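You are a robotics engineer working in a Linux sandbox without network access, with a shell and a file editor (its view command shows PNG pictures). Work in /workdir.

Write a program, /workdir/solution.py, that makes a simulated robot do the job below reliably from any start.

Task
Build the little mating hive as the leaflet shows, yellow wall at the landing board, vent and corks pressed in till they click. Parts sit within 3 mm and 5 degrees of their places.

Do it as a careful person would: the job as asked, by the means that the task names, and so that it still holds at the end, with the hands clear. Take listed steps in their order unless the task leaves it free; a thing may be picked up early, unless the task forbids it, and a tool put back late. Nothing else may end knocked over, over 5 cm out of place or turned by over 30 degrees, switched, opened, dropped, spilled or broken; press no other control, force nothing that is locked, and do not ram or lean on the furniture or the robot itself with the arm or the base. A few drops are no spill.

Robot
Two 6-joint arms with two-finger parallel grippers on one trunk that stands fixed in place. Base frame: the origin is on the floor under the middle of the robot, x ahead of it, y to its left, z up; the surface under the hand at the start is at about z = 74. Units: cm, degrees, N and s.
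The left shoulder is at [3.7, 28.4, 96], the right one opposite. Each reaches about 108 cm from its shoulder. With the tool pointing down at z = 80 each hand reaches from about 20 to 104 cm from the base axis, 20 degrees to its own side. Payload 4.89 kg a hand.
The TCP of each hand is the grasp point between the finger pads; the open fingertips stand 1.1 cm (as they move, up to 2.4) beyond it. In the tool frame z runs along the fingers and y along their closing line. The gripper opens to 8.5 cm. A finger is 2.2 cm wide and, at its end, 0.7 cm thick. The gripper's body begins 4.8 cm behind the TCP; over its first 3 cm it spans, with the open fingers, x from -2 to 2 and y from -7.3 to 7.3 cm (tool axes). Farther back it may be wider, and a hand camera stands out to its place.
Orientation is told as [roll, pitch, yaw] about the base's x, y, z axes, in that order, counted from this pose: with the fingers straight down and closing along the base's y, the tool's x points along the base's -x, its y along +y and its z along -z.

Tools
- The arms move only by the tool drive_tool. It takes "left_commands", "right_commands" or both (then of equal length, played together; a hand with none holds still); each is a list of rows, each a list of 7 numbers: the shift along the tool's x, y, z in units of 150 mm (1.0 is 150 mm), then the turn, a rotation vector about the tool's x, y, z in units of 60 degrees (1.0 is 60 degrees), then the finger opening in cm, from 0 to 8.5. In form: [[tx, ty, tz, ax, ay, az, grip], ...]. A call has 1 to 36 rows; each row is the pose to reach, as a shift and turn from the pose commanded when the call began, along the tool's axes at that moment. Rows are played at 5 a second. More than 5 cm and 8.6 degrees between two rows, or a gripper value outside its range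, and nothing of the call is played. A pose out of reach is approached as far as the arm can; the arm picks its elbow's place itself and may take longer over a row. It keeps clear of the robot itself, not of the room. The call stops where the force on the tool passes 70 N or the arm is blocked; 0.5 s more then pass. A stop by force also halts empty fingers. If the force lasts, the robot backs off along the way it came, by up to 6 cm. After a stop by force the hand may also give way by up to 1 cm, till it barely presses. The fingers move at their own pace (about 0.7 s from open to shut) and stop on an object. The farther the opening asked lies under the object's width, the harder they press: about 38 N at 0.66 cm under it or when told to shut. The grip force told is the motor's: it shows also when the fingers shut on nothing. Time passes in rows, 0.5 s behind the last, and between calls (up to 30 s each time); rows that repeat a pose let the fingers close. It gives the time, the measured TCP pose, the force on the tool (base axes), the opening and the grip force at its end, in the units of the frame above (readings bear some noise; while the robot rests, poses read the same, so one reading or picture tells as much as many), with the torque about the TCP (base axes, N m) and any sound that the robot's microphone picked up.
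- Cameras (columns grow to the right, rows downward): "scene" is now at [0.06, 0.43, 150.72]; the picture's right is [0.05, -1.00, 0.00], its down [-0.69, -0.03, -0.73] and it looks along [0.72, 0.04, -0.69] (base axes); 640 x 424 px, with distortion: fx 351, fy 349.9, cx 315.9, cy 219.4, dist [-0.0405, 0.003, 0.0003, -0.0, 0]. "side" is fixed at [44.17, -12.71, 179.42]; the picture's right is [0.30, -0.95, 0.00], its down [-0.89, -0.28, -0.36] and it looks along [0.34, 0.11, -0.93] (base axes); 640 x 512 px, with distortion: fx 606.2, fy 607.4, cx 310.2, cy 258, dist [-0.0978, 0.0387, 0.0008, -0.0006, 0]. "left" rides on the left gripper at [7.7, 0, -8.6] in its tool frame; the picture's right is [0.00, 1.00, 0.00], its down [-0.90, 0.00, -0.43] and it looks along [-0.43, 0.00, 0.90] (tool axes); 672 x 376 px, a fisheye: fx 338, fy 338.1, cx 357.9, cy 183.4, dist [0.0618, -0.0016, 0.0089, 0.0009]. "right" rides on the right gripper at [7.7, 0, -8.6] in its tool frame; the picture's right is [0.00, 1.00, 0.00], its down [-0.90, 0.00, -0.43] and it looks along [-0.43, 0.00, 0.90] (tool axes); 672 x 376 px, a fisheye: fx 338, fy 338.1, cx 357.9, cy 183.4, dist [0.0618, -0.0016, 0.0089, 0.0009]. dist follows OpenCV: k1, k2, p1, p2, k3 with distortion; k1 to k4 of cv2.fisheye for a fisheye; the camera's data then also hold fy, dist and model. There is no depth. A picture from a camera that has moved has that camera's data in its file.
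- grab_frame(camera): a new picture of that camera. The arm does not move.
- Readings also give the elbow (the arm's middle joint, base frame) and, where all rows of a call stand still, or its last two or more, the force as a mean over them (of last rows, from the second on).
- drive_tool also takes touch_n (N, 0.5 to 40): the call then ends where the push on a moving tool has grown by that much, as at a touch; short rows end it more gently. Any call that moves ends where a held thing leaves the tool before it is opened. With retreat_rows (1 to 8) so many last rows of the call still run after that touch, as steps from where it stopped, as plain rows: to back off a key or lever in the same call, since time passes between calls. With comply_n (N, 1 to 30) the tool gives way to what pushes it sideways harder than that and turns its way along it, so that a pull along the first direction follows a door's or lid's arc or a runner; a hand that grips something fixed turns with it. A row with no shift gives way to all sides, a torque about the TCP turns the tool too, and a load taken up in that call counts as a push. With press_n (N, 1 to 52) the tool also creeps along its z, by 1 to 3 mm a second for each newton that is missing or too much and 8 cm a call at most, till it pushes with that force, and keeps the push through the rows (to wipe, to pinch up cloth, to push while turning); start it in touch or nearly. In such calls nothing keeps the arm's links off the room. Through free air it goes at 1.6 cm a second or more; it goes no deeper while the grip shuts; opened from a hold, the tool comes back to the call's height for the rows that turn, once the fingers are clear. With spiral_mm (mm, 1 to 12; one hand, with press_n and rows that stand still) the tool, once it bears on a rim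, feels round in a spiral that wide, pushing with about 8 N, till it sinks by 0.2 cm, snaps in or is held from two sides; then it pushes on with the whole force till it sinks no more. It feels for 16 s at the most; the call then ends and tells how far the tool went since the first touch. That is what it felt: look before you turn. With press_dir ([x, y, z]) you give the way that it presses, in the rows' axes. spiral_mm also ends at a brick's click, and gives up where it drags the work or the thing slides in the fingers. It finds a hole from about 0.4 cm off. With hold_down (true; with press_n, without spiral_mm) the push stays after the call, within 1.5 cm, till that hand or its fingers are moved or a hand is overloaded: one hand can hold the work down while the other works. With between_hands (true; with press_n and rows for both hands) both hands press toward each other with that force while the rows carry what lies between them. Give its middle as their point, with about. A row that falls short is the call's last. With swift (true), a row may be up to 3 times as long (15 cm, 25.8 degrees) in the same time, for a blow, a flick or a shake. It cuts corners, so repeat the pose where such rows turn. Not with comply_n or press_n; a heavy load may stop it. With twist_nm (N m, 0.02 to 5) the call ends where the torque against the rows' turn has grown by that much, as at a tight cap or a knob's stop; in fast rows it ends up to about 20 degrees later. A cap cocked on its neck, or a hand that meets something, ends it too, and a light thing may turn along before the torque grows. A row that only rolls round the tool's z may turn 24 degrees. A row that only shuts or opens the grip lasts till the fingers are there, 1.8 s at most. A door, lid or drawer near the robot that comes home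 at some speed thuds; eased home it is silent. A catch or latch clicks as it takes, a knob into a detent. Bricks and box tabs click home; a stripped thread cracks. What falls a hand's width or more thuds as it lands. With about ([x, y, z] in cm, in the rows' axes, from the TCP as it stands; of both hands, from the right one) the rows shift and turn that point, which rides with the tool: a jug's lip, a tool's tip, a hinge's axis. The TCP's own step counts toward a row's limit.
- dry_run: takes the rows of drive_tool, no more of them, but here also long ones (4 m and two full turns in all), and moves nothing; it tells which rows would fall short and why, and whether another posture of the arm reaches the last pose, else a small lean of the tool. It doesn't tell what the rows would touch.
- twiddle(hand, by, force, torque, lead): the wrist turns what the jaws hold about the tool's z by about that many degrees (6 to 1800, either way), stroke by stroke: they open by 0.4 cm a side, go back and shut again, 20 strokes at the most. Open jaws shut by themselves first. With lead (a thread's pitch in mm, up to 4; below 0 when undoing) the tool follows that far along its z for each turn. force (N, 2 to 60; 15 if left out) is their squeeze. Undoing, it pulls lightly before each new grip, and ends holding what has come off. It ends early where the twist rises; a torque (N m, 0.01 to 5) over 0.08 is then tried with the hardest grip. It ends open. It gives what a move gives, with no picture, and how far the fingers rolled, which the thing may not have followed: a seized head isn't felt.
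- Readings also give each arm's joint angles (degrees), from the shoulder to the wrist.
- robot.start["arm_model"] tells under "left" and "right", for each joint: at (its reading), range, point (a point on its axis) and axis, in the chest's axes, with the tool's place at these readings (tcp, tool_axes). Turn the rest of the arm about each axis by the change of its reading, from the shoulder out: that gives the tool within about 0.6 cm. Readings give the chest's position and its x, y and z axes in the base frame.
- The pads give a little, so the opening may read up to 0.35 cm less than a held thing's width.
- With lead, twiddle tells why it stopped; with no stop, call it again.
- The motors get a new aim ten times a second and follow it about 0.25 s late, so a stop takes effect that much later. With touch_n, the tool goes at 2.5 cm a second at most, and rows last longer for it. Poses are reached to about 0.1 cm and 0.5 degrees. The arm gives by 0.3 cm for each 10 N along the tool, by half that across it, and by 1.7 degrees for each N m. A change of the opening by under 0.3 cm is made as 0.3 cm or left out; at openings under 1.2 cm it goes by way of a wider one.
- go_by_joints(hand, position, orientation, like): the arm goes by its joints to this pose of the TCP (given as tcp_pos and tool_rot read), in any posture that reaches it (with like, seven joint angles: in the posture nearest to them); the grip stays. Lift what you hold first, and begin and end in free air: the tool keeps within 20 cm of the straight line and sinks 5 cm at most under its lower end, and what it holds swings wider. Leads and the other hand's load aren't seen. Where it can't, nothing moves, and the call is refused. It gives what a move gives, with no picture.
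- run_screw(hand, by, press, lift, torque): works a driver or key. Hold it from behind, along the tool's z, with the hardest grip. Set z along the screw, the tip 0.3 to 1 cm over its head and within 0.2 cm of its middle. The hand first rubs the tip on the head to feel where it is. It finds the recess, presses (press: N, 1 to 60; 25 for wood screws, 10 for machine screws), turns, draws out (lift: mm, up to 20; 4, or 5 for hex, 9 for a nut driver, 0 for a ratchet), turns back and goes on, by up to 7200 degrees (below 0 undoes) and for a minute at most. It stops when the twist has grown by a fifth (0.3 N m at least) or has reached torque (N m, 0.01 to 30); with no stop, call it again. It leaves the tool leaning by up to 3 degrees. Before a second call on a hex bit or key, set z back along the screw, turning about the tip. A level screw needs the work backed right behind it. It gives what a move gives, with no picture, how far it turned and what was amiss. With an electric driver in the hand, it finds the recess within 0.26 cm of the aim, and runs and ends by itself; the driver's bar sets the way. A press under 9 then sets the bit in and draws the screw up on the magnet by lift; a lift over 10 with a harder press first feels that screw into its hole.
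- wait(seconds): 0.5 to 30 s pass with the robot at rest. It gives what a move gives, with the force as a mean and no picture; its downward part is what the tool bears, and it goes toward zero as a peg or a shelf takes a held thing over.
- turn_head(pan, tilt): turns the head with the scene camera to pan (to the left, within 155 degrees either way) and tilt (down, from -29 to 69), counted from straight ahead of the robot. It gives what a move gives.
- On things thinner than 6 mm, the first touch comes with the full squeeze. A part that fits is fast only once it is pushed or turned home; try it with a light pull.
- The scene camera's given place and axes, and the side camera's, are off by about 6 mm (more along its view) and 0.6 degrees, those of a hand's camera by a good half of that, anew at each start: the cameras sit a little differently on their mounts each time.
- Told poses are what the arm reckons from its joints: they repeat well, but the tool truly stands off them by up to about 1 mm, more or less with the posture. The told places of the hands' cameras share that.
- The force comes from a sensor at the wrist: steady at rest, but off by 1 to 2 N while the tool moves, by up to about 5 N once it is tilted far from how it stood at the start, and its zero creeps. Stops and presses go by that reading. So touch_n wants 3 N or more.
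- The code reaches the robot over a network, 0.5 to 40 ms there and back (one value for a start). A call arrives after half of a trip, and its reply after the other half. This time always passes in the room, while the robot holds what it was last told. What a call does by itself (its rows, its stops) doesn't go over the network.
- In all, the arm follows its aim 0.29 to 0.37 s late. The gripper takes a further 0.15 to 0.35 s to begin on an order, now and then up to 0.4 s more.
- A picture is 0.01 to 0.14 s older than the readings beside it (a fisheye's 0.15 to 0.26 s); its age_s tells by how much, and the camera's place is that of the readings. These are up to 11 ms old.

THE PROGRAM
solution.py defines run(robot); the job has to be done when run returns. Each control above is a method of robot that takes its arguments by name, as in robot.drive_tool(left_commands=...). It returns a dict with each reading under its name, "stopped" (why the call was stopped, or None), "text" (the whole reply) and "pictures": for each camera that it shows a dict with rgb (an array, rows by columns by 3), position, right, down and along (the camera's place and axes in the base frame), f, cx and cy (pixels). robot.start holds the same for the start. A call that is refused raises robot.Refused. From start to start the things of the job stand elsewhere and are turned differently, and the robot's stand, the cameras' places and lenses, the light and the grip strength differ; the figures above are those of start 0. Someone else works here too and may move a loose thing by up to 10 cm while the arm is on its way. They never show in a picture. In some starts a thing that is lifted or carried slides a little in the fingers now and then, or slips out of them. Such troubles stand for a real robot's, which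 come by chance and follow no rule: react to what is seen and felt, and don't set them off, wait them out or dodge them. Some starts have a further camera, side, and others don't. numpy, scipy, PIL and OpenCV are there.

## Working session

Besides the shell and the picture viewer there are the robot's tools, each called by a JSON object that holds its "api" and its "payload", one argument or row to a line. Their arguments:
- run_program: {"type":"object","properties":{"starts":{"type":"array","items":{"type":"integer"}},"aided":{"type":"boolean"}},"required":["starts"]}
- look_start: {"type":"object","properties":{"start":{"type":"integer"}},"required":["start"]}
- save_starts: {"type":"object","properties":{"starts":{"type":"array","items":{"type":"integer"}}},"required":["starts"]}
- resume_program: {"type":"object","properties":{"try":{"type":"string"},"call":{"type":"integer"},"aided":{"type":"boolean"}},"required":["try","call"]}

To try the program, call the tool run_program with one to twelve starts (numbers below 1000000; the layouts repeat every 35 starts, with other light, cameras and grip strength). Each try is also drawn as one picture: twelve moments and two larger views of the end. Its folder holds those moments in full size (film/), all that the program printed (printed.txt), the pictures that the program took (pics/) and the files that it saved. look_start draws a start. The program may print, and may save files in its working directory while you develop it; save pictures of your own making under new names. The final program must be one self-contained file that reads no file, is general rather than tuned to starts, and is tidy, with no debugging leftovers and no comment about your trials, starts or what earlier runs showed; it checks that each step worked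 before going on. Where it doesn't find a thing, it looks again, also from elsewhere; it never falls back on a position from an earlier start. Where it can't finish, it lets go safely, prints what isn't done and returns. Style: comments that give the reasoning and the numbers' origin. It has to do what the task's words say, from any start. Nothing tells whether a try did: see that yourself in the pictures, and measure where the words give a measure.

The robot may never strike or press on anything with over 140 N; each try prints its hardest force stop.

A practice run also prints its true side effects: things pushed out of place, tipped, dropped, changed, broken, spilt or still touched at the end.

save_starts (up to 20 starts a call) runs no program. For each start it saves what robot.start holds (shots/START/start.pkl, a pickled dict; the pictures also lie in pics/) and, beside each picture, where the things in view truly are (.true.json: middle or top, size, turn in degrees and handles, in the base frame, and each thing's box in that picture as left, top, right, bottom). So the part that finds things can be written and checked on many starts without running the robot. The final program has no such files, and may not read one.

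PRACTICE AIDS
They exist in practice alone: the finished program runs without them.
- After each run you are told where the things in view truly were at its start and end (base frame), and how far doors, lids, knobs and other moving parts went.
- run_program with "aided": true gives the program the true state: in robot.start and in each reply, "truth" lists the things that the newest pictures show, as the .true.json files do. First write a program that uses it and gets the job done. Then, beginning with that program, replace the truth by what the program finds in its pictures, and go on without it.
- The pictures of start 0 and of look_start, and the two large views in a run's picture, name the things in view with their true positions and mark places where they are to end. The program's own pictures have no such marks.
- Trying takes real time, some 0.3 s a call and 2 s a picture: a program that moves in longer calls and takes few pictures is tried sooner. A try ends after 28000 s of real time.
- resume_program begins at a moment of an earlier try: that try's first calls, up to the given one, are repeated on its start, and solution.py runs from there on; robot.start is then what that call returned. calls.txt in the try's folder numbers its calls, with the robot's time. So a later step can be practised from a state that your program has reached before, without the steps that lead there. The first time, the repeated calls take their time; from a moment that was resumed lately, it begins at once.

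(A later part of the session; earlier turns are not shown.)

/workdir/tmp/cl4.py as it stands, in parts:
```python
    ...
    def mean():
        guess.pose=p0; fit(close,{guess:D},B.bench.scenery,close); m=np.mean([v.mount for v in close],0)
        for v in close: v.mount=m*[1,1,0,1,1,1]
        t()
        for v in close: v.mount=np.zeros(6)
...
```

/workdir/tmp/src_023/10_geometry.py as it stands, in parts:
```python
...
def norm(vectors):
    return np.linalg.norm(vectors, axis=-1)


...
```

```bash
cd /workdir && sed -n '/STEP 1/,/STEP 3/p' runs/023_start132/log.txt | grep -v "sight#[0-9]* \(frame\|cork\|roof\|crown\|excl\|feeder\|gate\|white\|yellow\)" | cut -c1-200 | head -80; cat src/40_vision.py
```

```text
 86 STEP 1 end wall t=485
 87 PLAN end wall (77.75 -4.84 74.50 y-179.8) left grip [0.   0.   8.83] tilt 0 drop 0 cost 0.4
 89   sight#89 end wall  sup 0.82 hits 74 [-0.1  -0.03 -0.    0.    0.   -0.24] TRUE-est [0.06 0.09 0.  ] yaw 0.1 tilt 0 (est 0.0) z [74.5, 84.1]
 97   sight#97 floor  sup 0.82 hits 591 [-0.08  0.01 -0.    0.   -0.   -0.  ] TRUE-est [-0.03 -0.22  0.  ] yaw -0.4 tilt 0 (est 0.0) z [74.0, 87.8]
 97    agree [array([ 0.01,  0.32,  0.16,  0.05, -0.02, -0.14])] 0.76
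 97   sight#97 end wall held sup 0.63 hits 129 + [ 0.14 -0.09 -0.14  0.23  0.41 -0.07] TRUE-est [-0.22  0.14  0.08] yaw -0.1 tilt 0 (est 0.5) z [91.9, 101.5]
 97    slid 0.64 [ 0.13 -0.09 -0.16  0.22  0.59 -0.05] TRUE-est [-0.23  0.14  0.1 ] yaw -0.1 tilt 0 (est 0.7) z [91.9, 101.5]
113    bears -0.35 [ 1.04  0.3   5.01  3.07 10.98 -0.  ] -0.8 0.0 [0. 0.]
117   sight#117 floor  sup 0.80 hits 609 [ 0.05  0.03 -0.    0.   -0.   -0.06] TRUE-est [-0.08 -0.25  0.  ] yaw -0.3 tilt 0 (est 0.0) z [74.0, 87.8]
117    agree [array([-0.01,  0.32,  0.19,  0.01, -0.06, -0.06])] 0.79
117   sight#117 end wall  sup 0.54 hits 56 + [ 0.44 -0.02 -0.   -0.    0.   -0.07] TRUE-est [-0.74  0.09  0.  ] yaw -0.2 tilt 0 (est 0.0) z [75.6, 85.2]
117    off seat 1.24 end wall TRUE [0. 0. 0.] yaw 0.0 tilt 0
117    TROUBLE the end wall sits off its place
135   sight#135 floor  sup 0.72 hits 2557 + [-0.14 -0.19  0.   -0.   -0.   -0.09] TRUE-est [ 0.06 -0.05  0.  ] yaw -0.2 tilt 0 (est 0.0) z [74.0, 87.8]
135   sight#135 end wall  sup 0.56 hits 211 + [-0.16  0.18  0.   -0.    0.   -0.61] TRUE-est [-0.58 -0.1   0.  ] yaw 0.4 tilt 0 (est 0.0) z [75.6, 85.2]
135   sight#135 end wall  sup 0.79 hits 559 + [-0.01  0.03  0.    0.    0.   -0.38] TRUE-est [-0.03  0.05 -0.  ] yaw -0.0 tilt 0 (est 0.0) z [74.5, 84.1]
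136 PLAN end wall (81.51 25.08 75.60 y89.6) left grip [0.   0.   8.83] tilt 0 drop 0 cost 0.1
138   sight#138 end wall  sup 0.56 hits 38 [-0.   -0.15 -0.    0.   -0.    0.42] TRUE-est [-0.58  0.06  0.  ] yaw -0.0 tilt 0 (est 0.0) z [75.6, 85.2]
146   sight#146 floor  sup 0.85 hits 601 [ 0.17  0.23 -0.   -0.   -0.   -0.15] TRUE-est [ 0.   -0.28  0.  ] yaw -0.1 tilt 0 (est 0.0) z [74.0, 87.8]
146    agree [array([ 0.06,  0.29,  0.18,  0.03, -0.04, -0.11])] 0.76
146   sight#146 end wall held sup 0.57 hits 119 + [-0.26 -0.06 -0.04  0.18  0.61 -0.03] TRUE-est [-0.26  0.11  0.04] yaw -0.2 tilt 0 (est 0.8) z [91.9, 101.5]
146    slid 0.57 [-0.28 -0.06 -0.05  0.17  0.87 -0.02] TRUE-est [-0.26  0.11  0.05] yaw -0.2 tilt 0 (est 1.1) z [91.9, 101.5]
161    bears -0.2 [ 1.07  0.36  4.78 11.02 16.99 -5.  ] -1.1 0.0 [0. 0.]
165   sight#165 floor  sup 0.81 hits 611 [ 0.07 -0.02  0.   -0.   -0.   -0.04] TRUE-est [-0.07 -0.26  0.  ] yaw -0.0 tilt 0 (est 0.0) z [74.0, 87.8]
165    agree [array([ 0.01,  0.29,  0.21,  0.02, -0.03, -0.06])] 0.79
165   sight#165 end wall  sup 0.49 hits 52 + [ 0.4  -0.07 -0.   -0.    0.   -1.12] TRUE-est [-0.66  0.12  0.  ] yaw 1.1 tilt 0 (est 0.0) z [75.6, 85.2]
165    off seat 1.15 end wall TRUE [0. 0. 0.] yaw 0.0 tilt 0
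165    TROUBLE the end wall sits off its place
183   sight#183 floor  sup 0.72 hits 2570 + [-0.1  -0.22  0.   -0.   -0.   -0.03] TRUE-est [ 0.03 -0.04  0.  ] yaw 0.0 tilt 0 (est 0.0) z [74.0, 87.8]
183   sight#183 end wall  sup 0.60 hits 227 + [-0.24  0.19  0.    0.   -0.    1.17] TRUE-est [-0.43 -0.06  0.  ] yaw -0.1 tilt 0 (est 0.0) z [75.6, 85.2]
183   sight#183 end wall  sup 0.76 hits 535 + [ 0.    0.01 -0.    0.    0.    0.03] TRUE-est [-0.03  0.04  0.  ] yaw -0.1 tilt 0 (est 0.0) z [74.5, 84.1]
184 PLAN end wall (81.64 24.93 75.60 y90.1) left grip [0.   0.   8.83] tilt 0 drop 0 cost 0.1
186   sight#186 end wall  sup 0.50 hits 39 [-0.15 -0.17  0.   -0.    0.   -0.12] TRUE-est [-0.28  0.11  0.  ] yaw 0.1 tilt 0 (est 0.0) z [75.6, 85.2]
194   sight#194 floor  sup 0.85 hits 600 [ 0.16  0.23 -0.   -0.   -0.   -0.07] TRUE-est [-0.02 -0.27  0.  ] yaw 0.1 tilt 0 (est 0.0) z [74.0, 87.8]
194    agree [array([ 0.07,  0.29,  0.16,  0.01, -0.04, -0.12])] 0.77
194   sight#194 end wall held sup 0.57 hits 118 + [-0.19 -0.05 -0.07  0.2   0.82 -0.06] TRUE-est [-0.25  0.07  0.05] yaw 0.2 tilt 0 (est 0.6) z [91.9, 101.5]
194    slid 0.57 [-0.21 -0.05 -0.1   0.18  1.17 -0.03] TRUE-est [-0.26  0.07  0.08] yaw 0.1 tilt 0 (est 0.9) z [91.9, 101.5]
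209    bears -0.2 [ 0.27 -0.3   3.2   7.99  6.01 -0.  ] -0.52 0.0 [0. 0.]
213   sight#213 floor  sup 0.83 hits 624 [ 0.    0.01 -0.    0.    0.    0.04] TRUE-est [-0.03 -0.28  0.  ] yaw 0.0 tilt 0 (est 0.0) z [74.0, 87.8]
213    agree [array([ 0.03,  0.28,  0.17,  0.01, -0.01, -0.07])] 0.79
213   sight#213 end wall  sup 0.54 hits 58 + [-0.8  -0.07  0.   -0.    0.   -1.42] TRUE-est [0.52 0.11 0.  ] yaw 1.5 tilt 0 (est 0.0) z [75.6, 85.2]
213    off seat 2.29 end wall TRUE [0. 0. 0.] yaw 0.0 tilt 0
213    TROUBLE the end wall sits off its place
231   sight#231 floor  sup 0.72 hits 2576 + [-0.06 -0.21  0.   -0.   -0.   -0.01] TRUE-est [ 0.03 -0.06  0.  ] yaw 0.1 tilt 0 (est 0.0) z [74.0, 87.8]
231   sight#231 end wall  sup 0.64 hits 269 + [ 0.37  0.16 -0.    0.   -0.    0.87] TRUE-est [ 0.15 -0.05  0.  ] yaw 0.6 tilt 0 (est 0.0) z [75.6, 85.2]
231   sight#231 end wall  sup 0.76 hits 540 + [ 0.  -0.  -0.   0.   0.   0.1] TRUE-est [-0.03  0.04  0.  ] yaw -0.2 tilt 0 (est 0.0) z [74.5, 84.1]
231    off seat 0.59 end wall TRUE [0. 0. 0.] yaw 0.0 tilt 0
231 STEP 2 end wall t=888
231 PLAN end wall (90.57 -4.86 74.50 y-179.8) right grip [ 0.63 -0.    9.03] tilt -15 drop 0 cost 1.1
233   sight#233 end wall  sup 0.75 hits 89 [ 0.08 -0.01 -0.    0.    0.   -0.2 ] TRUE-est [-0.12  0.05  0.  ] yaw 0.0 tilt 0 (est 0.0) z [74.5, 84.1]
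241   sight#241 floor  sup 0.80 hits 525 [-0.19  0.02  0.   -0.   -0.   -0.05] TRUE-est [ 0.23 -0.09  0.  ] yaw 0.1 tilt 0 (est 0.0) z [74.0, 87.8]
241    agree [array([-0.07,  0.01, -0.22,  0.01, -0.1 ,  0.04])] 0.72
241   sight#241 end wall held sup 0.64 hits 172 + [-0.06 -0.12  0.05  0.07 -0.1  -0.22] TRUE-est [ 0.04  0.16 -0.03] yaw 0.4 tilt 0 (est 0.1) z [92.0, 101.6]
241    slid 0.65 [-0.06 -0.12  0.05  0.08 -0.11 -0.21] TRUE-est [ 0.04  0.16 -0.03] yaw 0.4 tilt 0 (est 0.1) z [92.0, 101.6]
257    bears -0.35 [ -0.22  -0.34   6.29  -6.98 -11.01   1.  ] 0.41 0.0 [0. 0.]
261   sight#261 floor  sup 0.79 hits 562 [ 0.   -0.03  0.    0.    0.    0.01] TRUE-est [ 0.23 -0.06  0.  ] yaw 0.1 tilt 0 (est 0.0) z [74.0, 87.8]
261    agree [array([-0.13, -0.04, -0.19, -0.04, -0.04,  0.03])] 0.7
261   sight#261 end wall  sup 0.61 hits 59 + [-0.1   0.03 -0.   -0.    0.    0.01] TRUE-est [0.08 0.19 0.  ] yaw 0.1 tilt 0 (est 0.0) z [75.6, 85.2]
261    off seat 0.29 end wall TRUE [0.  0.1 0. ] yaw 0.0 tilt 0
261 STEP 3 white wall t=957
495 STEP 10 frame t=1514
496 PLAN frame (86.91 -18.93 75.80 y179.9) right grip [ 0.63 -0.   10.02] tilt -15 drop 0.5 cost 2.0
506   sight#506 floor  sup 0.66 hits 775 [-0.02  0.03 -0.   -0.   -0.   -0.01] TRUE-est [ 0.29 -0.04  0.  ] yaw 0.0 tilt 0 (est 0.0) z [74.0, 87.8]
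506    agree [array([-0.14, -0.02, -0.21, -0.02, -0.06, -0.  ])] 0.71
506    slid 0.64 [ 0.1  -0.14 -0.12 -0.22 -0.04 -0.18] TRUE-est [ 0.1   0.16 -0.01] yaw 0.2 tilt 0 (est 0.0) z [89.3, 97.7]
527   sight#527 floor  sup 0.63 hits 787 [-0.01  0.    0.    0.    0.    0.01] TRUE-est [ 0.3  -0.04  0.  ] yaw 0.0 tilt 0 (est 0.0) z [74.0, 87.8]
527    agree [array([-0.16, -0.02, -0.22, -0.03, -0.05,  0.02])] 0.72
527    off seat 0.16 frame TRUE [-0.1  0.   0. ] yaw 0.0 tilt 0
527 STEP 11 frame t=1587
528 PLAN frame (86.93 -22.55 75.80 y179.8) right grip [ 2.63 -0.   10.02] tilt -15 drop 0.5 cost 2.5
538   sight#538 floor  sup 0.68 hits 934 [ 0.01  0.02 -0.   -0.   -0.   -0.05] TRUE-est [ 0.28 -0.06  0.  ] yaw 0.1 tilt 0 (est 0.0) z [74.0, 87.8]
538    agree [array([-0.08, -0.04, -0.22, -0.04, -0.12,  0.06])] 0.7
538    slid 0.66 [-0.   -0.13  0.05 -0.15  0.15 -0.03] TRUE-est [ 0.11  0.17 -0.04] yaw 0.1 tilt 0 (est 0.3) z [88.3, 96.7]
559   sight#559 floor  sup 0.67 hits 869 [-0.02 -0.    0.   -0.   -0.   -0.04] TRUE-est [ 0.31 -0.06  0.  ] yaw 0.1 tilt 0 (est 0.0) z [74.0, 87.8]
559    agree [array([-0.08, -0.04, -0.25, -0.06, -0.14,  0.08])] 0.71
559    off seat 0.56 frame TRUE [-0.1 -0.2  0. ] yaw 0.0 tilt 0
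559 STEP 12 crown board t=1661
560 PLAN crown board (83.74 41.53 74.00 y-179.4) left grip [0.   0.   3.27] tilt 0 drop 0 cost 0.1
570   sight#570 floor  sup 0.58 hits 115 [ 0.38  0.17 -0.    0.    0.    0.23] TRUE-est [-0.08 -0.24  0.  ] yaw -0.1 tilt 0 (est 0.0) z [74.0, 87.8]
570    agree [array([-0.06,  0.39,  0.2 ,  0.21, -0.08, -0.43])] 0.69


# ---------------------------------------------------------------- pictures

class View:
    """One picture of a hand's fisheye camera, with the tools' poses at that moment."""

    def __init__(self, arm, picture, arms):
        self.arm, self.gap, self.picture = arm, arm.gap, picture
        self.tools = {each: each.pose for each in arms}
        self.hands = joined([solids(arm.pose, hand_boxes(arm.gap)[:-1])]
                            + [arm_solids(other.side, other.pose, other.gap) for other in arms if other is not arm])
        self.mount = np.zeros(6)            # how this one picture is off, beyond the camera's mount
        self.image = cv2.GaussianBlur(picture['rgb'].astype(np.float32), (0, 0), 0.6)
        self.usable = np.pad(np.ones(np.subtract(self.image.shape[:2], 14), np.uint8), 7)      # without a border
        self.told = frame(*picture['position'])
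        axes = np.stack([picture['right'], picture['down'], picture['along']], 1)
        self.told[:3, :3] = Rotation.from_matrix(axes).as_matrix()

    def camera(self):
        return self.told @ screw(self.arm.mount + self.mount)

    def pixels(self, points):
        """Projects points that are given in the camera's frame."""
        lens = self.picture
        radius = np.maximum(norm(points[..., :2]), 1e-9)
        angle = np.arctan2(radius, points[..., 2])
        scale = angle * np.polyval([*lens['dist'][::-1], 1], angle ** 2) / radius
        return points[..., :2] * scale[..., None] * [lens['f'], lens['fy']] + [lens['cx'], lens['cy']]

    def project(self, points):
        return self.pixels(carry(inverse(self.camera()), points))

    def inside(self, pixels):
        pixels = np.clip(pixels + 0.5, 0, np.array(self.usable.shape[::-1]) - 1).astype(int)
        return self.usable[pixels[..., 1], pixels[..., 0]] > 0

    def rays(self, pixels):
        """The directions in the base frame in which some pixels look."""
        lens = self.picture
        flat = (pixels - [lens['cx'], lens['cy']]) / [lens['f'], lens['fy']]
        angle = norm(flat)
        for _ in range(5):
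            angle = norm(flat) / np.polyval([*lens['dist'][::-1], 1], angle ** 2)
        return np.dstack([unit(flat) * np.sin(angle)[..., None], np.cos(angle)]) @ self.camera()[:3, :3].T

    def depth_map(self, rows):
        """For each pixel, the distance to the nearest of the solids, their outlines widened by a few pixels."""
        height, width = self.image.shape[:2]
        rays = self.rays(np.stack(np.meshgrid(np.arange(1, width, 3), np.arange(1, height, 3)), -1))
        found = depths(self.camera()[:3, 3], rays.reshape(-1, 3), rows).reshape(rays.shape[:2])
        return cv2.resize(cv2.erode(found.astype(np.float32), np.ones((3, 3))), (width, height), interpolation=cv2.INTER_NEAREST)


def sample(image, pixels, method=cv2.INTER_LINEAR):
    return cv2.remap(image, pixels.astype(np.float32), None, method)


def visible_edges(view, part, others):
    """The edge samples of a part that the view shows, each with a weight."""
    pose, eye = part.seen_from(view), view.camera()[:3, 3]
    place, along, one, other = part.shape.edges.transpose(1, 0, 2)
    to_eye = unit(carry(inverse(pose), eye) - place)
    facing = np.stack([dot(to_eye, one), dot(to_eye, other)])
    points = carry(pose, place)
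    shown = np.where(dot(one, other) > 0.5, facing.prod(0) < 0, facing.max(0) > 0.1)
    index = np.nonzero(shown & (abs(dot(to_eye, along)) < 0.93) & view.inside(view.project(points)))[0]
    outside = carry(pose, place + 0.07 * (one + other))
    index = index[~hidden(eye, outside[index], joined([solids(pose, part.shape.opaque), others]))]
    # An outline shows better than a crease between two faces of one colour.
    return part.shape.edges[index], np.where(facing.min(0)[index] < 0, 1.0, 0.5)


def measure_edges(view, pose, edges, reach):
    """Looks across each edge sample for the nearest clear change of colour, up to reach pixels away.

    Gives the offsets found, their contrasts, the samples' places in the camera's frame and by how
    many pixels an offset changes for each cm that such a place moves.
    """
    relative = inverse(view.camera()) @ pose
    place = carry(relative, edges[:, 0])
    along = edges[:, 1] @ relative[:3, :3].T
    across = unit(np.cross(place, along))
    pixel = view.pixels(place)
    tangent = unit(view.pixels(place + 0.01 * along) - pixel)
    normal = tangent[:, ::-1] * [1, -1]
    slope = across * dot(view.pixels(place + 0.01 * across) - pixel, normal)[:, None] / 0.01
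    steps = np.arange(-reach - 1, reach + 1.01, 0.5)
    track = pixel[:, None] + steps[:, None] * normal[:, None]
    profile = sum(sample(view.image, track + k * tangent[:, None], cv2.INTER_CUBIC) for k in (-1.5, 0, 1.5)) / 3
    change = np.sqrt(np.mean((profile[:, 2:] - profile[:, :-2]) ** 2, 2))
    before, here, after = change[:, :-2], change[:, 1:-1], change[:, 2:]
    peaks = np.where((here > before) & (here >= after), here, 0)
    best = (np.arange(len(pixel)), (peaks * np.exp(-(steps[2:-2] / reach) ** 2)).argmax(1))
    offset = steps[2:-2][best[1]] + np.clip(
        0.25 * (before - after)[best] / np.minimum((before - 2 * here + after)[best], -1e-6), -0.25, 0.25)
    # A camera's blur spreads light into the dark, so a clear edge shows 0.3 pixels toward its dark side.
    first, last = (profile.mean(2)[best[0], np.clip(best[1] + 2 + k, 0, len(steps) - 1)] for k in (-4, 4))
    return offset - 0.3 * np.clip(3 * (first - last) / (first + last + 1), -1, 1), peaks[best], place, slope


def doubt(*sizes, about=np.eye(4)):
    """How far off a pose may be: three shifts and three turns, along the axes of a frame within the part."""
    axes, lever = about[:3, :3], np.radians(np.cross(about[:3, 3], about[:3, :3].T).T)
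    return np.block([[axes, lever], [0 * axes, axes]]) * sizes


STANDING = doubt(0.7, 0.7, 0.05, 0.05, 0.05, 5.0)
EXACT = doubt(*[0.005] * 6)
MOUNT_DOUBT = doubt(0.3, 0.3, 0.3, 0.25, 0.25, 0.25)        # a camera on its mount, as the task gives it


def fit(views, doubts, scenery, cameras=(), reaches=(6, 4, 2.5, 1.5), means=None):
    """Moves parts until their edges lie on the pictures' edges: robust least squares, coarse to fine.

    doubts maps each part to how far off its present pose (or the one in means) may be.  scenery(view, part)
    gives the solids that may hide it.  The mounts of the given cameras (arms or single views) are fitted as well.
    """
    parts = list(doubts)
    starts = means or [part.pose for part in parts]
    spreads = block_diag(*doubts.values(), *[MOUNT_DOUBT] * len(cameras))
    prior = inverse(spreads @ spreads.T)
    sights = []
    for view, (slot, part) in itertools.product(views, enumerate(parts)):
        if part.name != 'pads' or part.arm is view.arm:
            edges, weights = visible_edges(view, part, scenery(view, part))
            if len(edges):
                sights.append((view, slot, edges, weights))
    if not sights:
        for part in parts:
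            part.support = part.hits = 0.0
        return
    for reach in reaches:
        terms = []
        for view, slot, edges, weights in sights:
            pose = parts[slot].seen_from(view)
            offset, contrast, place, slope = measure_edges(view, pose, edges, reach)
            own = slope @ (inverse(view.camera()) @ pose)[:3, :3]
            rows, columns = np.hstack([own, np.radians(np.cross(edges[:, 0], own))]), np.arange(6) + 6 * slot
            for index, camera in enumerate(cameras, len(parts)):
                if camera in (view, view.arm):
                    rows = np.hstack([rows, -slope, -np.radians(np.cross(place, slope))])
                    columns = np.r_[columns, np.arange(6) + 6 * index]
            terms.append((rows, columns, offset, weights * np.clip((contrast - 2) / 12, 0, 1)))
        moved = np.concatenate([between(start, part.pose) for start, part in zip(starts, parts)] + [each.mount for each in cameras])
        step = np.zeros(len(prior))
        for _ in range(6):
            normal, pull = prior.copy(), -prior @ moved
            for rows, columns, offset, weight in terms:
                weighted = rows.T * weight / (1 + ((offset - rows @ step[columns]) / (0.3 * reach)) ** 2)
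                normal[np.ix_(columns, columns)] += weighted @ rows
                pull[columns] += weighted @ offset
            step = np.linalg.solve(normal, pull)
        for part, motion in zip(parts, step.reshape(-1, 6)):
            part.pose = part.pose @ screw(motion)
        for camera, motion in zip(cameras, step.reshape(-1, 6)[len(parts):]):
            camera.mount = camera.mount + motion
    found, expected = np.zeros((2, len(parts)))
    for (_, slot, _, weights), (rows, columns, offset, weight) in zip(sights, terms):
        found[slot] += weight @ np.exp(-(offset - rows @ step[columns]) ** 2)
        expected[slot] += weights.sum()
    for part, hits, total in zip(parts, found, expected):
        part.support, part.hits = hits / (total + 10), hits             # a handful of samples proves nothing
```

```bash
cd /workdir && cat > dev/seats.py <<'EOF'
import sys,glob,re,collections,numpy as np
D=collections.defaultdict(list)
for r in sys.argv[1:]:
  for f in sorted(glob.glob('runs/%s_start*/log.txt'%r)):
    for l in open(f):
        m=re.match(r'\s*\d+\s+off seat (\S+) (.*) TRUE \[(.*)\] yaw (\S+) tilt (\S+)',l)
        if m: D[m.group(2)].append([float(m.group(1)),*map(float,m.group(3).split()),float(m.group(4)),float(m.group(5)) if m.group(5)!='None' else 0])
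np.set_printoptions(precision=2,suppress=True,linewidth=200)
for k,v in D.items():
    v=np.array(v); v=v[np.linalg.norm(v[:,1:4],axis=1)<2]; n=np.linalg.norm(v[:,1:4],axis=1)
    print('%-12s n=%d mean'%(k,len(v)),v[:,1:4].mean(0),'sd',v[:,1:4].std(0),'max',abs(v[:,1:4]).max(0),'top norms',np.sort(n)[-4:],'est max %.2f'%v[:,0].max(),'tilt',v[:,5].max())
EOF
./py dev/seats.py 023; grep "off seat.*frame" runs/023_start138/log.txt; cat runs/023_start138/printed.txt | head; ls runs/023_start138 | grep -v pkl
```

```text
vent         n=12 mean [-0.01  0.   -0.1 ] sd [0.02 0.01 0.  ] max [0.09 0.03 0.1 ] top norms [0.1  0.1  0.1  0.14] est max 0.00 tilt 0.0
end wall     n=27 mean [0.01 0.02 0.  ] sd [0.04 0.07 0.  ] max [0.1  0.11 0.  ] top norms [0.13 0.14 0.14 0.14] est max 2.29 tilt 0.0
white wall   n=12 mean [ 0.01 -0.01  0.  ] sd [0.04 0.05 0.  ] max [0.1 0.1 0. ] top norms [0.1  0.1  0.1  0.14] est max 0.36 tilt 0.0
yellow wall  n=12 mean [0. 0. 0.] sd [0.07 0.06 0.  ] max [0.1 0.1 0. ] top norms [0.1  0.1  0.14 0.14] est max 0.29 tilt 0.0
gate         n=12 mean [-0.04 -0.01  0.  ] sd [0.07 0.07 0.  ] max [0.12 0.15 0.  ] top norms [0.11 0.12 0.18 0.18] est max 0.37 tilt 0.0
feeder       n=12 mean [-0.02 -0.01  0.  ] sd [0.08 0.08 0.  ] max [0.2 0.2 0. ] top norms [0.1  0.14 0.2  0.22] est max 0.46 tilt 0.0
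excluder     n=12 mean [ 0.03 -0.02 -0.05] sd [0.07 0.06 0.  ] max [0.1  0.1  0.05] top norms [0.11 0.15 0.15 0.15] est max 0.43 tilt 0.0
frame        n=48 mean [-0.01 -0.    0.  ] sd [0.08 0.08 0.  ] max [0.2 0.3 0. ] top norms [0.2  0.2  0.22 0.32] est max 0.56 tilt 0.0
crown board  n=12 mean [-0.02 -0.05  0.  ] sd [0.08 0.06 0.  ] max [0.1 0.1 0. ] top norms [0.14 0.14 0.14 0.14] est max 0.22 tilt 0.0
cork         n=12 mean [-0.05  0.05  0.  ] sd [0.07 0.06 0.  ] max [0.13 0.1  0.  ] top norms [0.14 0.14 0.14 0.16] est max 0.00 tilt 0.0
roof         n=12 mean [-0.07  0.05  0.03] sd [0.1  0.11 0.  ] max [0.2  0.2  0.03] top norms [0.23 0.23 0.23 0.23] est max 0.65 tilt 0.0
325    off seat 0.24 frame TRUE [-0.1  0.   0. ] yaw 0.0 tilt 0
357    off seat 0.34 frame TRUE [-0.1  0.   0. ] yaw 0.0 tilt 0
389    off seat 0.15 frame TRUE [-0.1  0.   0. ] yaw 0.0 tilt 0
423    off seat 0.04 frame TRUE [-0.2  0.   0. ] yaw 0.0 tilt 0
calls.txt
film
film.png
log.txt
pics
printed.txt
replies.txt
solution.py
```

```bash
cd /workdir && cat src/60_bench.py; cat dev/lib.py
```

```text
# ---------------------------------------------------------------- what stands on the table

# The leaflet's parts, those first that are hardest to mistake for another.
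BILL = ['roof', 'floor', 'crown board', 'feeder', 'yellow wall', 'excluder', *['frame'] * 4, 'white wall',
        'end wall', 'end wall', 'gate', 'vent', 'cork', 'cork']
AREA = (45, -70), (112, 85)                 # the part of the room that the hands can work in
SURE = 0.5                                  # a false guess hardly ever finds this share of its edges


def rest_pose(name):
    return frame(z=TABLE - (RACKS[name][0][0][2] if name in RACKS else 0))


def squared(shape, pose):
    """A pose turned about the shape's middle until the axis that is nearest to the vertical stands vertical."""
    up = pose[:3, abs(pose[2, :3]).argmax()]
    middle, axis = frame(*carry(pose, shape.middle)), np.cross(up * np.sign(up[2]), [0, 0, 1])
    return middle @ screw([0, 0, 0, *unit(axis) * np.degrees(np.arcsin(norm(axis)))]) @ inverse(middle) @ pose


def ranked(guesses):
    return sorted(guesses, key=Part.merit, reverse=True)


def distinct(guesses, distance):
    """Those guesses that lie apart from all before them."""
    return [there for index, there in enumerate(guesses)
            if all(norm(there.middle() - other.middle()) > distance for other in guesses[:index])]


class Bench:
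    """The parts, their racks and whatever else is in the way."""

    def __init__(self):
        self.parts, self.racks = [], []
        self.foreign = joined([])
        self.margins = np.full((1, 1), np.inf)      # how far each cell of the area lies inside the table's edge
        self.front = AREA[0][0]                     # x of the table's edge toward the robot

    def named(self, *names):
        """The parts of some kinds, without the fallen ones."""
        return [part for part in self.parts if part.name in names and not part.fallen()]

    def nearest(self, name, pose, but=()):
        return min((part for part in self.named(name) if part not in but),
                   key=lambda part: norm(part.pose[:3, 3] - pose[:3, 3]), default=None)

    def standing(self, but=(), core=False):
        """The solids of the racks and of the parts that no hand holds."""
        return joined([solids(part.pose, part.shape.opaque if core else part.shape.boxes)
                       for part in self.parts if not part.arm and part not in but] + self.racks)

    def obstacles(self, but=()):
        top = solids(np.eye(4), [box(self.front - 0.3, 150, -150, 150, TABLE - 10, TABLE)])
        return joined([self.standing(but), self.foreign, top])

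    def covers(self, view, but=()):
        return joined([view.hands] + [solids(part.seen_from(view), part.shape.opaque)
                                      for part in self.parts if part.arm and part not in but])

    def scenery(self, view, part):
        """What may hide a part in a view."""
        if part.name == 'pads':
            return joined([])
        return joined([self.covers(view, [part]), self.standing([part], core=True)])

    def chart(self, views, area=AREA, but=()):
        return Chart(views, *area, lambda view: joined([self.covers(view), self.standing(but, core=True)]))

    def find(self, name, shape, chart, rest, but=()):
        """The best place for such a part that no known part takes, or None if nothing looks like it."""
        taken = self.standing(but, core=True)

        def scenery(view, part):
            rack = solids(part.pose, RACKS[name] if rest[2, 2] > 0.9 and rest[2, 3] > TABLE else [])
            return joined([self.covers(view), taken, rack])

        vacant = (found for found in chart.candidates(shape, PAINT.get(name, 'pale'), rest)
                  if self.room(found[1][:2, 3]) > 1 and clearance(solids(found[1], shape.opaque), taken) > -0.3)
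        merits = {}
        for score, pose in itertools.islice(vacant, 16):
            part = Part(name, pose, shape)
            fit(chart.views, {part: STANDING}, scenery)
            LOG.append('%d/%d/%d'%(100*score,100*part.support,part.hits))
            # Half of a long wall's upper edges are those of its notches, which show little contrast.
            if score * part.support > (0.1 if name in ('yellow wall', 'white wall') else 0.22):
                merits[part] = score * part.merit()
        best = max(merits, key=merits.get, default=None)
        if best:
            locate(chart.views, best, STANDING, scenery)
            best.pose = slid(rest, best.pose)
        return best if best and best.support > 0.4 else None

    def follow(self, views, part, spread=None, tries=4000):
        """Fits a part that rests near where it was last seen: it may have slid and turned on its support."""
        before, spins = part.pose, part.shape.round and abs(part.pose[2, 2]) > 0.999
        if spread is None:
            spread = doubt(0.6, 0.6, 0.06, 0.1, 0.1, 0.1 if spins else 3, about=inverse(before) @ frame(*part.middle()))
        locate(views, part, spread, self.scenery, tries)
        part.pose = slid(before, part.pose)

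    def fallen_guesses(self, name, shape, views, area, hints):
        """Guesses at a part that may lie any way up: first those that lie square on something, then those that lean."""
        others, fixed = self.obstacles(), self.obstacles([part for part in self.parts if part.support < SURE])
        spread = doubt(*[0.5] * 3, *[30 / shape.radius] * 3, about=frame(*shape.middle))

        def guess(pose):
            there = Part(name, pose, shape)
            for _ in range(2):
                fit(views, {there: spread}, self.scenery, reaches=(6, 3, 1.5))
            return there

        def possible(pose, slack):
            # It has to rest on something.  It may overlap a part that shows badly, as it may have pushed that aside.
            body = solids(pose, shape.opaque)
            return (max(clearance(body, others), -clearance(body, fixed)) < slack < clearance(body, self.foreign)
                    and self.room(carry(pose, shape.middle)) > 0)

        def polished(guesses, count):
            # A fit may have caught on the wrong ones of some parallel edges, or lie far off along its right ones.
            slides = [doubt(*0.2 + axis * shape.radius / 2.5, *[10 / shape.radius] * 3, about=frame(*shape.middle)) for axis in np.eye(3)]
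            for there, wider in itertools.product(guesses[:count], [1.4 * spread, *slides, 1.4 * spread]):
                locate(views, there, wider, self.scenery, 2500)
            return guesses

        poses = (pose for pose in Space(self, views, *area, PAINT.get(name, 'pale')).candidates(shape) if possible(pose, 1.2))
        rough = polished(distinct(ranked(map(guess, [*hints, *itertools.islice(poses, 8)])), 1.0), 2)
        leaning = polished(ranked(guess(there.pose @ turn) for there in rough[:3] for turn in shape.look_alikes()), 4)
        leaning, square = [there for there in ranked(leaning) if possible(there.pose, 0.7)][:12], []
        for there in leaning:
            pose = squared(shape, there.pose)
            if np.radians(norm(between(pose, there.pose)[3:])) * shape.radius < 0.8:
                lying = shape.on_table(pose)
                square.append(Part(name, lying if pose[2, 3] - lying[2, 3] < 0.4 else pose, shape))
                self.follow(views, square[-1], tries=0)
        return square, leaning

    def unexplained(self, view):
        """A view without the edges of the known parts, from which a search could piece together almost anything."""
        rest = copy.copy(view)
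        rest.usable = view.usable.copy()
        for part in self.parts:
            edges, _ = visible_edges(view, part, self.scenery(view, part))
            ends = view.project(carry(part.seen_from(view), edges[:, :1] + edges[:, 1:2] * [[-0.2], [0.2]]))
            cv2.polylines(rest.usable, ends.round().astype(np.int32), False, 0, 3)
        return rest

    def align(self, views, guess):
        """Shifts some views of a guess alike, till they agree.  The tool stands up to 1 mm off its told pose."""
        spread = doubt(0.3, 0.3, 0.3, 5, 5, 5, about=frame(*guess.shape.middle))
        fit(views, {copy.copy(guess): spread}, self.scenery, views)
        mounts = [view.mount for view in views]
        for view in views:
            view.mount = np.mean(mounts, 0) * [1, 1, 0, 1, 1, 1]

    def guesses(self, part, views, area, places):
        """Where a lost part may be, the likeliest first: at one of some places, upright within an area, or fallen there."""
        views = [self.unexplained(view) for view in views]
        chart, standing = self.chart(views, area), [Part(part.name, place, part.shape) for place in places]
        for there, place in zip(standing, places):
            fit(views, {there: doubt(0.2, 0.1, 0.03, 0.3, 0.3, 0.5)}, self.scenery, reaches=(4, 2.5, 1.5))
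            there.pose = slid(place, there.pose)
        for rest in [frame(z=TABLE)] + [rest_pose(part.name)] * (part.name in RACKS):
            standing += filter(None, [self.find(part.name, part.shape, chart, rest)])
        hints = [there.pose for there in standing if there.support > 0.25]
        square, leaning = self.fallen_guesses(part.name, part.shape, views, area, hints)
        # The more a pose is free to move, the more edges it finds anywhere.  A board hardly ever lands on its head.
        for group, credit in ((standing, 1.15), (square, 1.12), (leaning, 1.0)):
            for there in group:
                there.credit = credit * (0.8 if there.name in RACKS and there.pose[2, 2] < -0.9 else 1)
        return ranked(standing + square + leaning)

    def missing(self):
        return [name for index, name in enumerate(BILL) if BILL[:index].count(name) >= len(self.named(name))]

    def adjust(self, views, fingers):
        """Fits all parts and the cameras' mounts together."""
        doubts = {**{part: STANDING for part in self.parts}, **{part: EXACT for part in fingers}}
        fit(views, doubts, self.scenery, [part.arm for part in fingers], reaches=(5, 3, 2, 1.5, 1.5))
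        for part in self.parts:
            part.pose = part.home = slid(rest_pose(part.name), part.pose)
        self.racks = [solids(part.pose, RACKS[part.name]) for part in self.parts if part.name in RACKS]

    def take_stock(self, views, fingers):
        """Finds the parts that are still missing.

        Large parts come first: they tell the mounts' turn and what is hidden, which sharpens the chart for the rest.
        """
        for wanted in (BILL[:4], BILL[:13], BILL):
            chart = self.chart(views)
            for name in filter(wanted.__contains__, self.missing()):
                LOG.append('\n'+name)
                part = self.find(name, SHAPES[name], chart, rest_pose(name))
                if part:
                    self.parts.append(part)
                    if name in RACKS:
                        self.racks.append(solids(part.pose, RACKS[name]))
            self.adjust(views, fingers)
            self.map_table(self.chart(views))

    def map_table(self, chart):
        """Maps the table, and what stands on it that is no known part."""
        votes, sights = 0, 0
        for view, image, weight in chart.projections(TABLE):
            votes, sights = votes + weight * likeness(image, 'table', view.arm.cast), sights + weight
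        seen, share = sights > 0.02, votes / (sights + 1e-6)
        # The table is the convex outline of the largest patch that the views agree on and of the parts.
        agreed = cv2.morphologyEx(np.uint8(seen & (share > 0.6)), cv2.MORPH_OPEN, np.ones((5, 5)))
        patch = max(cv2.findContours(agreed, cv2.RETR_EXTERNAL, cv2.CHAIN_APPROX_SIMPLE)[0], key=cv2.contourArea)[:, 0]
        outline = np.vstack([patch, *[(part.pose[:2, 3] - AREA[0]) / CELL for part in self.parts]])
        table = cv2.fillConvexPoly(np.zeros_like(agreed), cv2.convexHull(outline.astype(np.int32)), 1)
        self.margins = cv2.distanceTransform(table, cv2.DIST_L2, 5) * CELL
        self.front = AREA[0][0] + CELL * np.median(table[table.any(1)].argmax(1))
        strange = cv2.morphologyEx(np.uint8(seen & (share < 0.15) & (self.margins > 1.5)), cv2.MORPH_OPEN, np.ones((5, 5)))
        # Each foreign thing counts as twice as tall as it is wide, up to the leaflets' 28 cm, in strips 3 cm wide.
        count, labels, stats, _ = cv2.connectedComponentsWithStats(strange)
        blocks = []
        for label, row in itertools.product(range(1, count), range(0, len(labels), 10)):
            cells = chart.cells[row:row + 10][labels[row:row + 10] == label]
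            height = min(28, 2 * CELL * np.sqrt(stats[label, cv2.CC_STAT_AREA]))
            if len(cells):
                blocks.append([[*cells.min(0), TABLE], [*cells.max(0), TABLE + height]])
        self.foreign = solids(np.eye(4), blocks)

    def room(self, points):
        """How far points lie inside the table's edge."""
        cell = np.clip((np.asarray(points)[..., :2] - AREA[0]) / CELL, 0, np.array(self.margins.shape[::-1]) - 1).astype(int)
        return self.margins[cell[..., 1], cell[..., 0]]
import sys,glob,json,pickle,time
sys.path.insert(0,'/workdir/dev')
for _f in sorted(glob.glob('/workdir/src/*.py')): exec(compile(open(_f).read(),_f,'exec'),globals())
from mont import mont
np.set_printoptions(suppress=True,linewidth=200,precision=2)
class FakeArm:
    def __init__(s,side): s.side=side; s.mount=np.zeros(6)
def survey_views(run):
    log=pickle.load(open(f'/workdir/runs/{run}/log.pkl','rb')); fs=sorted(glob.glob(f'/workdir/runs/{run}/pics/*.png')); fs=[f for f in fs if '/000_' not in f]
    arms={s:FakeArm(s) for s in('left','right')}; V=[]
    for (side,p,pose,gap,truth),f in zip(log,fs):
        a=arms[side]; a.pose=pose; a.gap=gap; p['rgb']=cv2.imread(f)[:,:,::-1].copy(); V.append(View(a,p))
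    return V,arms
NAMES={'hive floor':('floor',0),'yellow front wall':('yellow wall',0),'white long wall':('white wall',0),'end wall':('end wall',90),'comb frame':('frame',90),'queen excluder':('excluder',90),'feeder tub':('feeder',90),'entrance gate':('gate',0),'crown board':('crown board',0),'hive roof':('roof',0),'vent insert':('vent',0),'cork stopper':('cork',0)}
def truth_parts(things):
    o=[]
    for t in things:
        n,dy=NAMES[t['name']]; T=frame(t['centre'][0],t['centre'][1],t['foot_top_z'][0],t['yaw']+dy)
        if n=='floor': T=T@frame(0,1.5,0)
        if n=='yellow wall': T=T@frame(0,.4,0)
        o.append(Part(n,T))
    return o
LAY=pickle.load(open('/workdir/tmp/lay.pkl','rb'))
def overlay(view,parts,z=2,scenery=None,extra=(),crop=False,col=(0,0,255)):
    im=cv2.resize(view.picture['rgb'][:,:,::-1],None,fx=z,fy=z,interpolation=cv2.INTER_CUBIC); U=[]
    for p in parts:
        e,w=visible_edges(view,p,scenery(view,p) if scenery else view.hands)
        for u in view.project(carry(p.seen_from(view),e[:,0])) if len(e) else []:
            cv2.circle(im,tuple(np.round(((u+.5)*z-.5)*8).astype(int)),6,col,-1,cv2.LINE_AA,3); U.append(u)
    for T,bx in extra:
        for u in view.project(carry(T,Shape(bx).edges[:,0])): cv2.circle(im,tuple(np.round(((u+.5)*z-.5)*8).astype(int).clip(-99999,99999)),5,(0,255,0),-1,cv2.LINE_AA,3)
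    if crop and U:
        U=np.array(U); a=np.maximum((U.min(0)-15)*z,0).astype(int); b=((U.max(0)+15)*z).astype(int); im=im[a[1]:b[1],a[0]:b[0]]
    return im
LOG=[]; Part.credit=1.0
def renewb(b):
    for p in b.parts:
        if p.name!='floor': p.shape=SHAPES[p.name]
        else: p.shape.middle,p.shape.radius=SHAPES['floor'].middle,SHAPES['floor'].radius
    if not hasattr(b,'front'): b.front=AREA[0][0]+CELL*np.median((b.margins>0)[(b.margins>0).any(1)].argmax(1))-.6; b.racks={p:solids(p.home,RACKS[p.name]) for p in b.racks}
    if isinstance(b.racks,dict): b.racks=list(b.racks.values())
    return b
def bench_for(s):
    import os
    for f in sorted(glob.glob(f'/workdir/runs/*_start{s}/surveyed.pkl'))[-1:]: return renewb(_load(f).bench)
    if os.path.exists(f'/workdir/tmp/bench{s}.pkl'):
        B=pickle.load(open(f'/workdir/tmp/bench{s}.pkl','rb'))
        for p in B.parts: p.home,p.grip,p.clicked=p.pose,None,False
        return renewb(B)
    B=Bench(); B.parts=truth_parts(LAY[s]); g=B.named('gate')[0].pose[:2,3]-[65.2,-9]
    for p in B.parts:
        if p.name in RACKS: B.racks.append(solids(p.pose,RACKS[p.name]))
    c=np.stack(np.meshgrid(*(np.arange(a,b,CELL) for a,b in zip(*AREA))),-1)
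    B.margins=np.clip(np.minimum(c[...,0]-56.9-g[0],54+g[1]-c[...,1]),0,None)
    B.foreign=solids(np.eye(4),[box(100+g[0],112,-1+g[1],35+g[1],74,102),box(99+g[0],112,-70+g[1],-35+g[1],74,102)])
    rng=np.random.default_rng(s)
    while 1:
        p=Part('cork',frame(rng.uniform(61,72)+g[0],rng.uniform(-20,35)+g[1],74))
        if clearance(p.solids(),B.standing(),5)>4: B.parts.append(p); B.front=56.9+g[0]; return B
_t=open('/workdir/dev/trace.py').read(); exec(_t[:_t.index('_run=run')],globals())
def TRACE(*a): pass
def fixview(view,B=None):
    view.image=cv2.GaussianBlur(view.picture['rgb'].astype(np.float32),(0,0),0.6)
    if not hasattr(view,'tools'): view.tools={view.arm:view.tool}; view.hands=solids(view.tool,hand_boxes(view.gap)[:-1]); view.mount=np.zeros(6)
    view.usable=np.pad(np.ones(np.subtract(view.image.shape[:2], 14), np.uint8), 7)
    view.tool=view.tools[view.arm]; return view
def loadv(f,many=False):
    B,views,part,before=_load(f); views=[fixview(v) for v in (views if isinstance(views,list) else [views])]
    return B,views if many else views[0],part,before
def run_views(run,first=0,last=9999,gap=8.53):
    """Views from a run's pics folder (tool pose from the camera's told pose)."""
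    import re
    s=int(run.split('start')[-1]); arms={k:FakeArm(k) for k in SIDES}; nom={}; V=[]
    def pic(f):
        p=json.load(open(f)); p['rgb']=cv2.imread(f[:-4]+'png')[:,:,::-1].copy(); return p
    ck=sorted(glob.glob(f'/workdir/runs/{run}/ck*.pkl'))
    for k,a in arms.items():
        a.pose,a.gap=np.eye(4),gap; t=View(a,pic(f'/workdir/runs/{run}/pics/000_{k}.json'),[a]).told
        st=pickle.load(open(f'/workdir/shots/{s}/start.pkl','rb')); r=st[k+'_tool_rot']
        nom[k]=inverse(frame(*st[k+'_tcp_pos'],r[2],r[1],r[0])@DOWN)@t
    for f in sorted(glob.glob(f'/workdir/runs/{run}/pics/*.json')):
        n,k=re.search(r'(\d+)_(\w+)\.json',f).groups()
        if int(n)>max(first,0) and int(n)<=last and k in arms:
            a=arms[k]; a.pose=View(a,pic(f),[a]).told@inverse(nom[k]); v=View(a,pic(f),[a]); v.tool=a.pose; v.n=int(n); V.append(v)
    return V,arms
```

```bash
cd /workdir && grep "off seat.*\(frame\|roof\|feeder\)" runs/023_start*/log.txt | grep "0\.[23] \|0\.[23]\]" | grep "TRUE \[[^]]*0\.[23]" | cut -c6-; grep -c . runs/023_start135/log.txt; tail -5 runs/023_start135/replies.txt | cut -c1-300; cat runs/023_start135/calls.txt | tail -3
```

```text
023_start132/log.txt:559    off seat 0.56 frame TRUE [-0.1 -0.2  0. ] yaw 0.0 tilt 0
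023_start132/log.txt:661    off seat 0.23 roof TRUE [0.1  0.2  0.03] yaw 0.0 tilt 0
023_start134/log.txt:337    off seat 0.38 frame TRUE [-0.1  0.3  0. ] yaw -1.0 tilt 0
023_start135/log.txt:550    off seat 0.26 roof TRUE [-0.2   0.1   0.03] yaw 0.0 tilt 0
023_start137/log.txt:280    off seat 0.45 feeder TRUE [ 0.1 -0.2 -0. ] yaw 0.0 tilt 0
023_start137/log.txt:541    off seat 0.06 roof TRUE [-0.2   0.1   0.03] yaw 0.0 tilt 0
023_start138/log.txt:261    off seat 0.46 feeder TRUE [-0.2 -0.  -0. ] yaw 0.0 tilt 0
023_start138/log.txt:423    off seat 0.04 frame TRUE [-0.2  0.   0. ] yaw 0.0 tilt 0
023_start138/log.txt:525    off seat 0.21 roof TRUE [-0.1   0.2   0.03] yaw 0.0 tilt 0
023_start139/log.txt:429    off seat 0.30 frame TRUE [0.  0.2 0. ] yaw 0.0 tilt 0
023_start139/log.txt:554    off seat 0.07 roof TRUE [0.1  0.2  0.03] yaw 0.0 tilt 0
218
548 drive_tool {'left_commands': 7} time_s: 1272.6 | left_tcp_pos: [66.0, -19.75, 96.24] | left_tool_rot: [0.2, -15.3, -89.7] | left_contact_force: [-0.5, -0.2, 0.2] | left_mean force: [-0.21, -0.4, 0.55] | left_wrist_torque: [0.08, -0.07, 0.01] | left_finger_gap: 3.23 | left_grasp_force: 0.0 | left
549 grab_frame {'camera': 'left'} taken
550 grab_frame {'camera': 'right'} taken
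551 drive_tool {'left_commands': 29} time_s: 1279.7 | left_tcp_pos: [37.72, 54.02, 107.73] | left_tool_rot: [-0.2, -0.2, 0.3] | left_contact_force: [-0.2, -0.6, 0.3] | left_mean force: [-0.66, -0.02, 0.33] | left_wrist_torque: [0.1, -0.03, 0.02] | left_finger_gap: 3.23 | left_grasp_force: 0.0 | left
552 drive_tool {'right_commands': 15} time_s: 1283.4 | left_tcp_pos: [37.72, 54.01, 107.73] | left_tool_rot: [-0.2, -0.2, 0.3] | left_contact_force: [-0.4, -0.5, 0.5] | left_mean force: [-0.32, -0.38, 0.02] | left_wrist_torque: [0.08, -0.05, 0.02] | left_finger_gap: 3.23 | left_grasp_force: 0.1 | le
550 1272.6 s grab_frame
551 1279.7 s drive_tool
552 1283.4 s drive_tool
```

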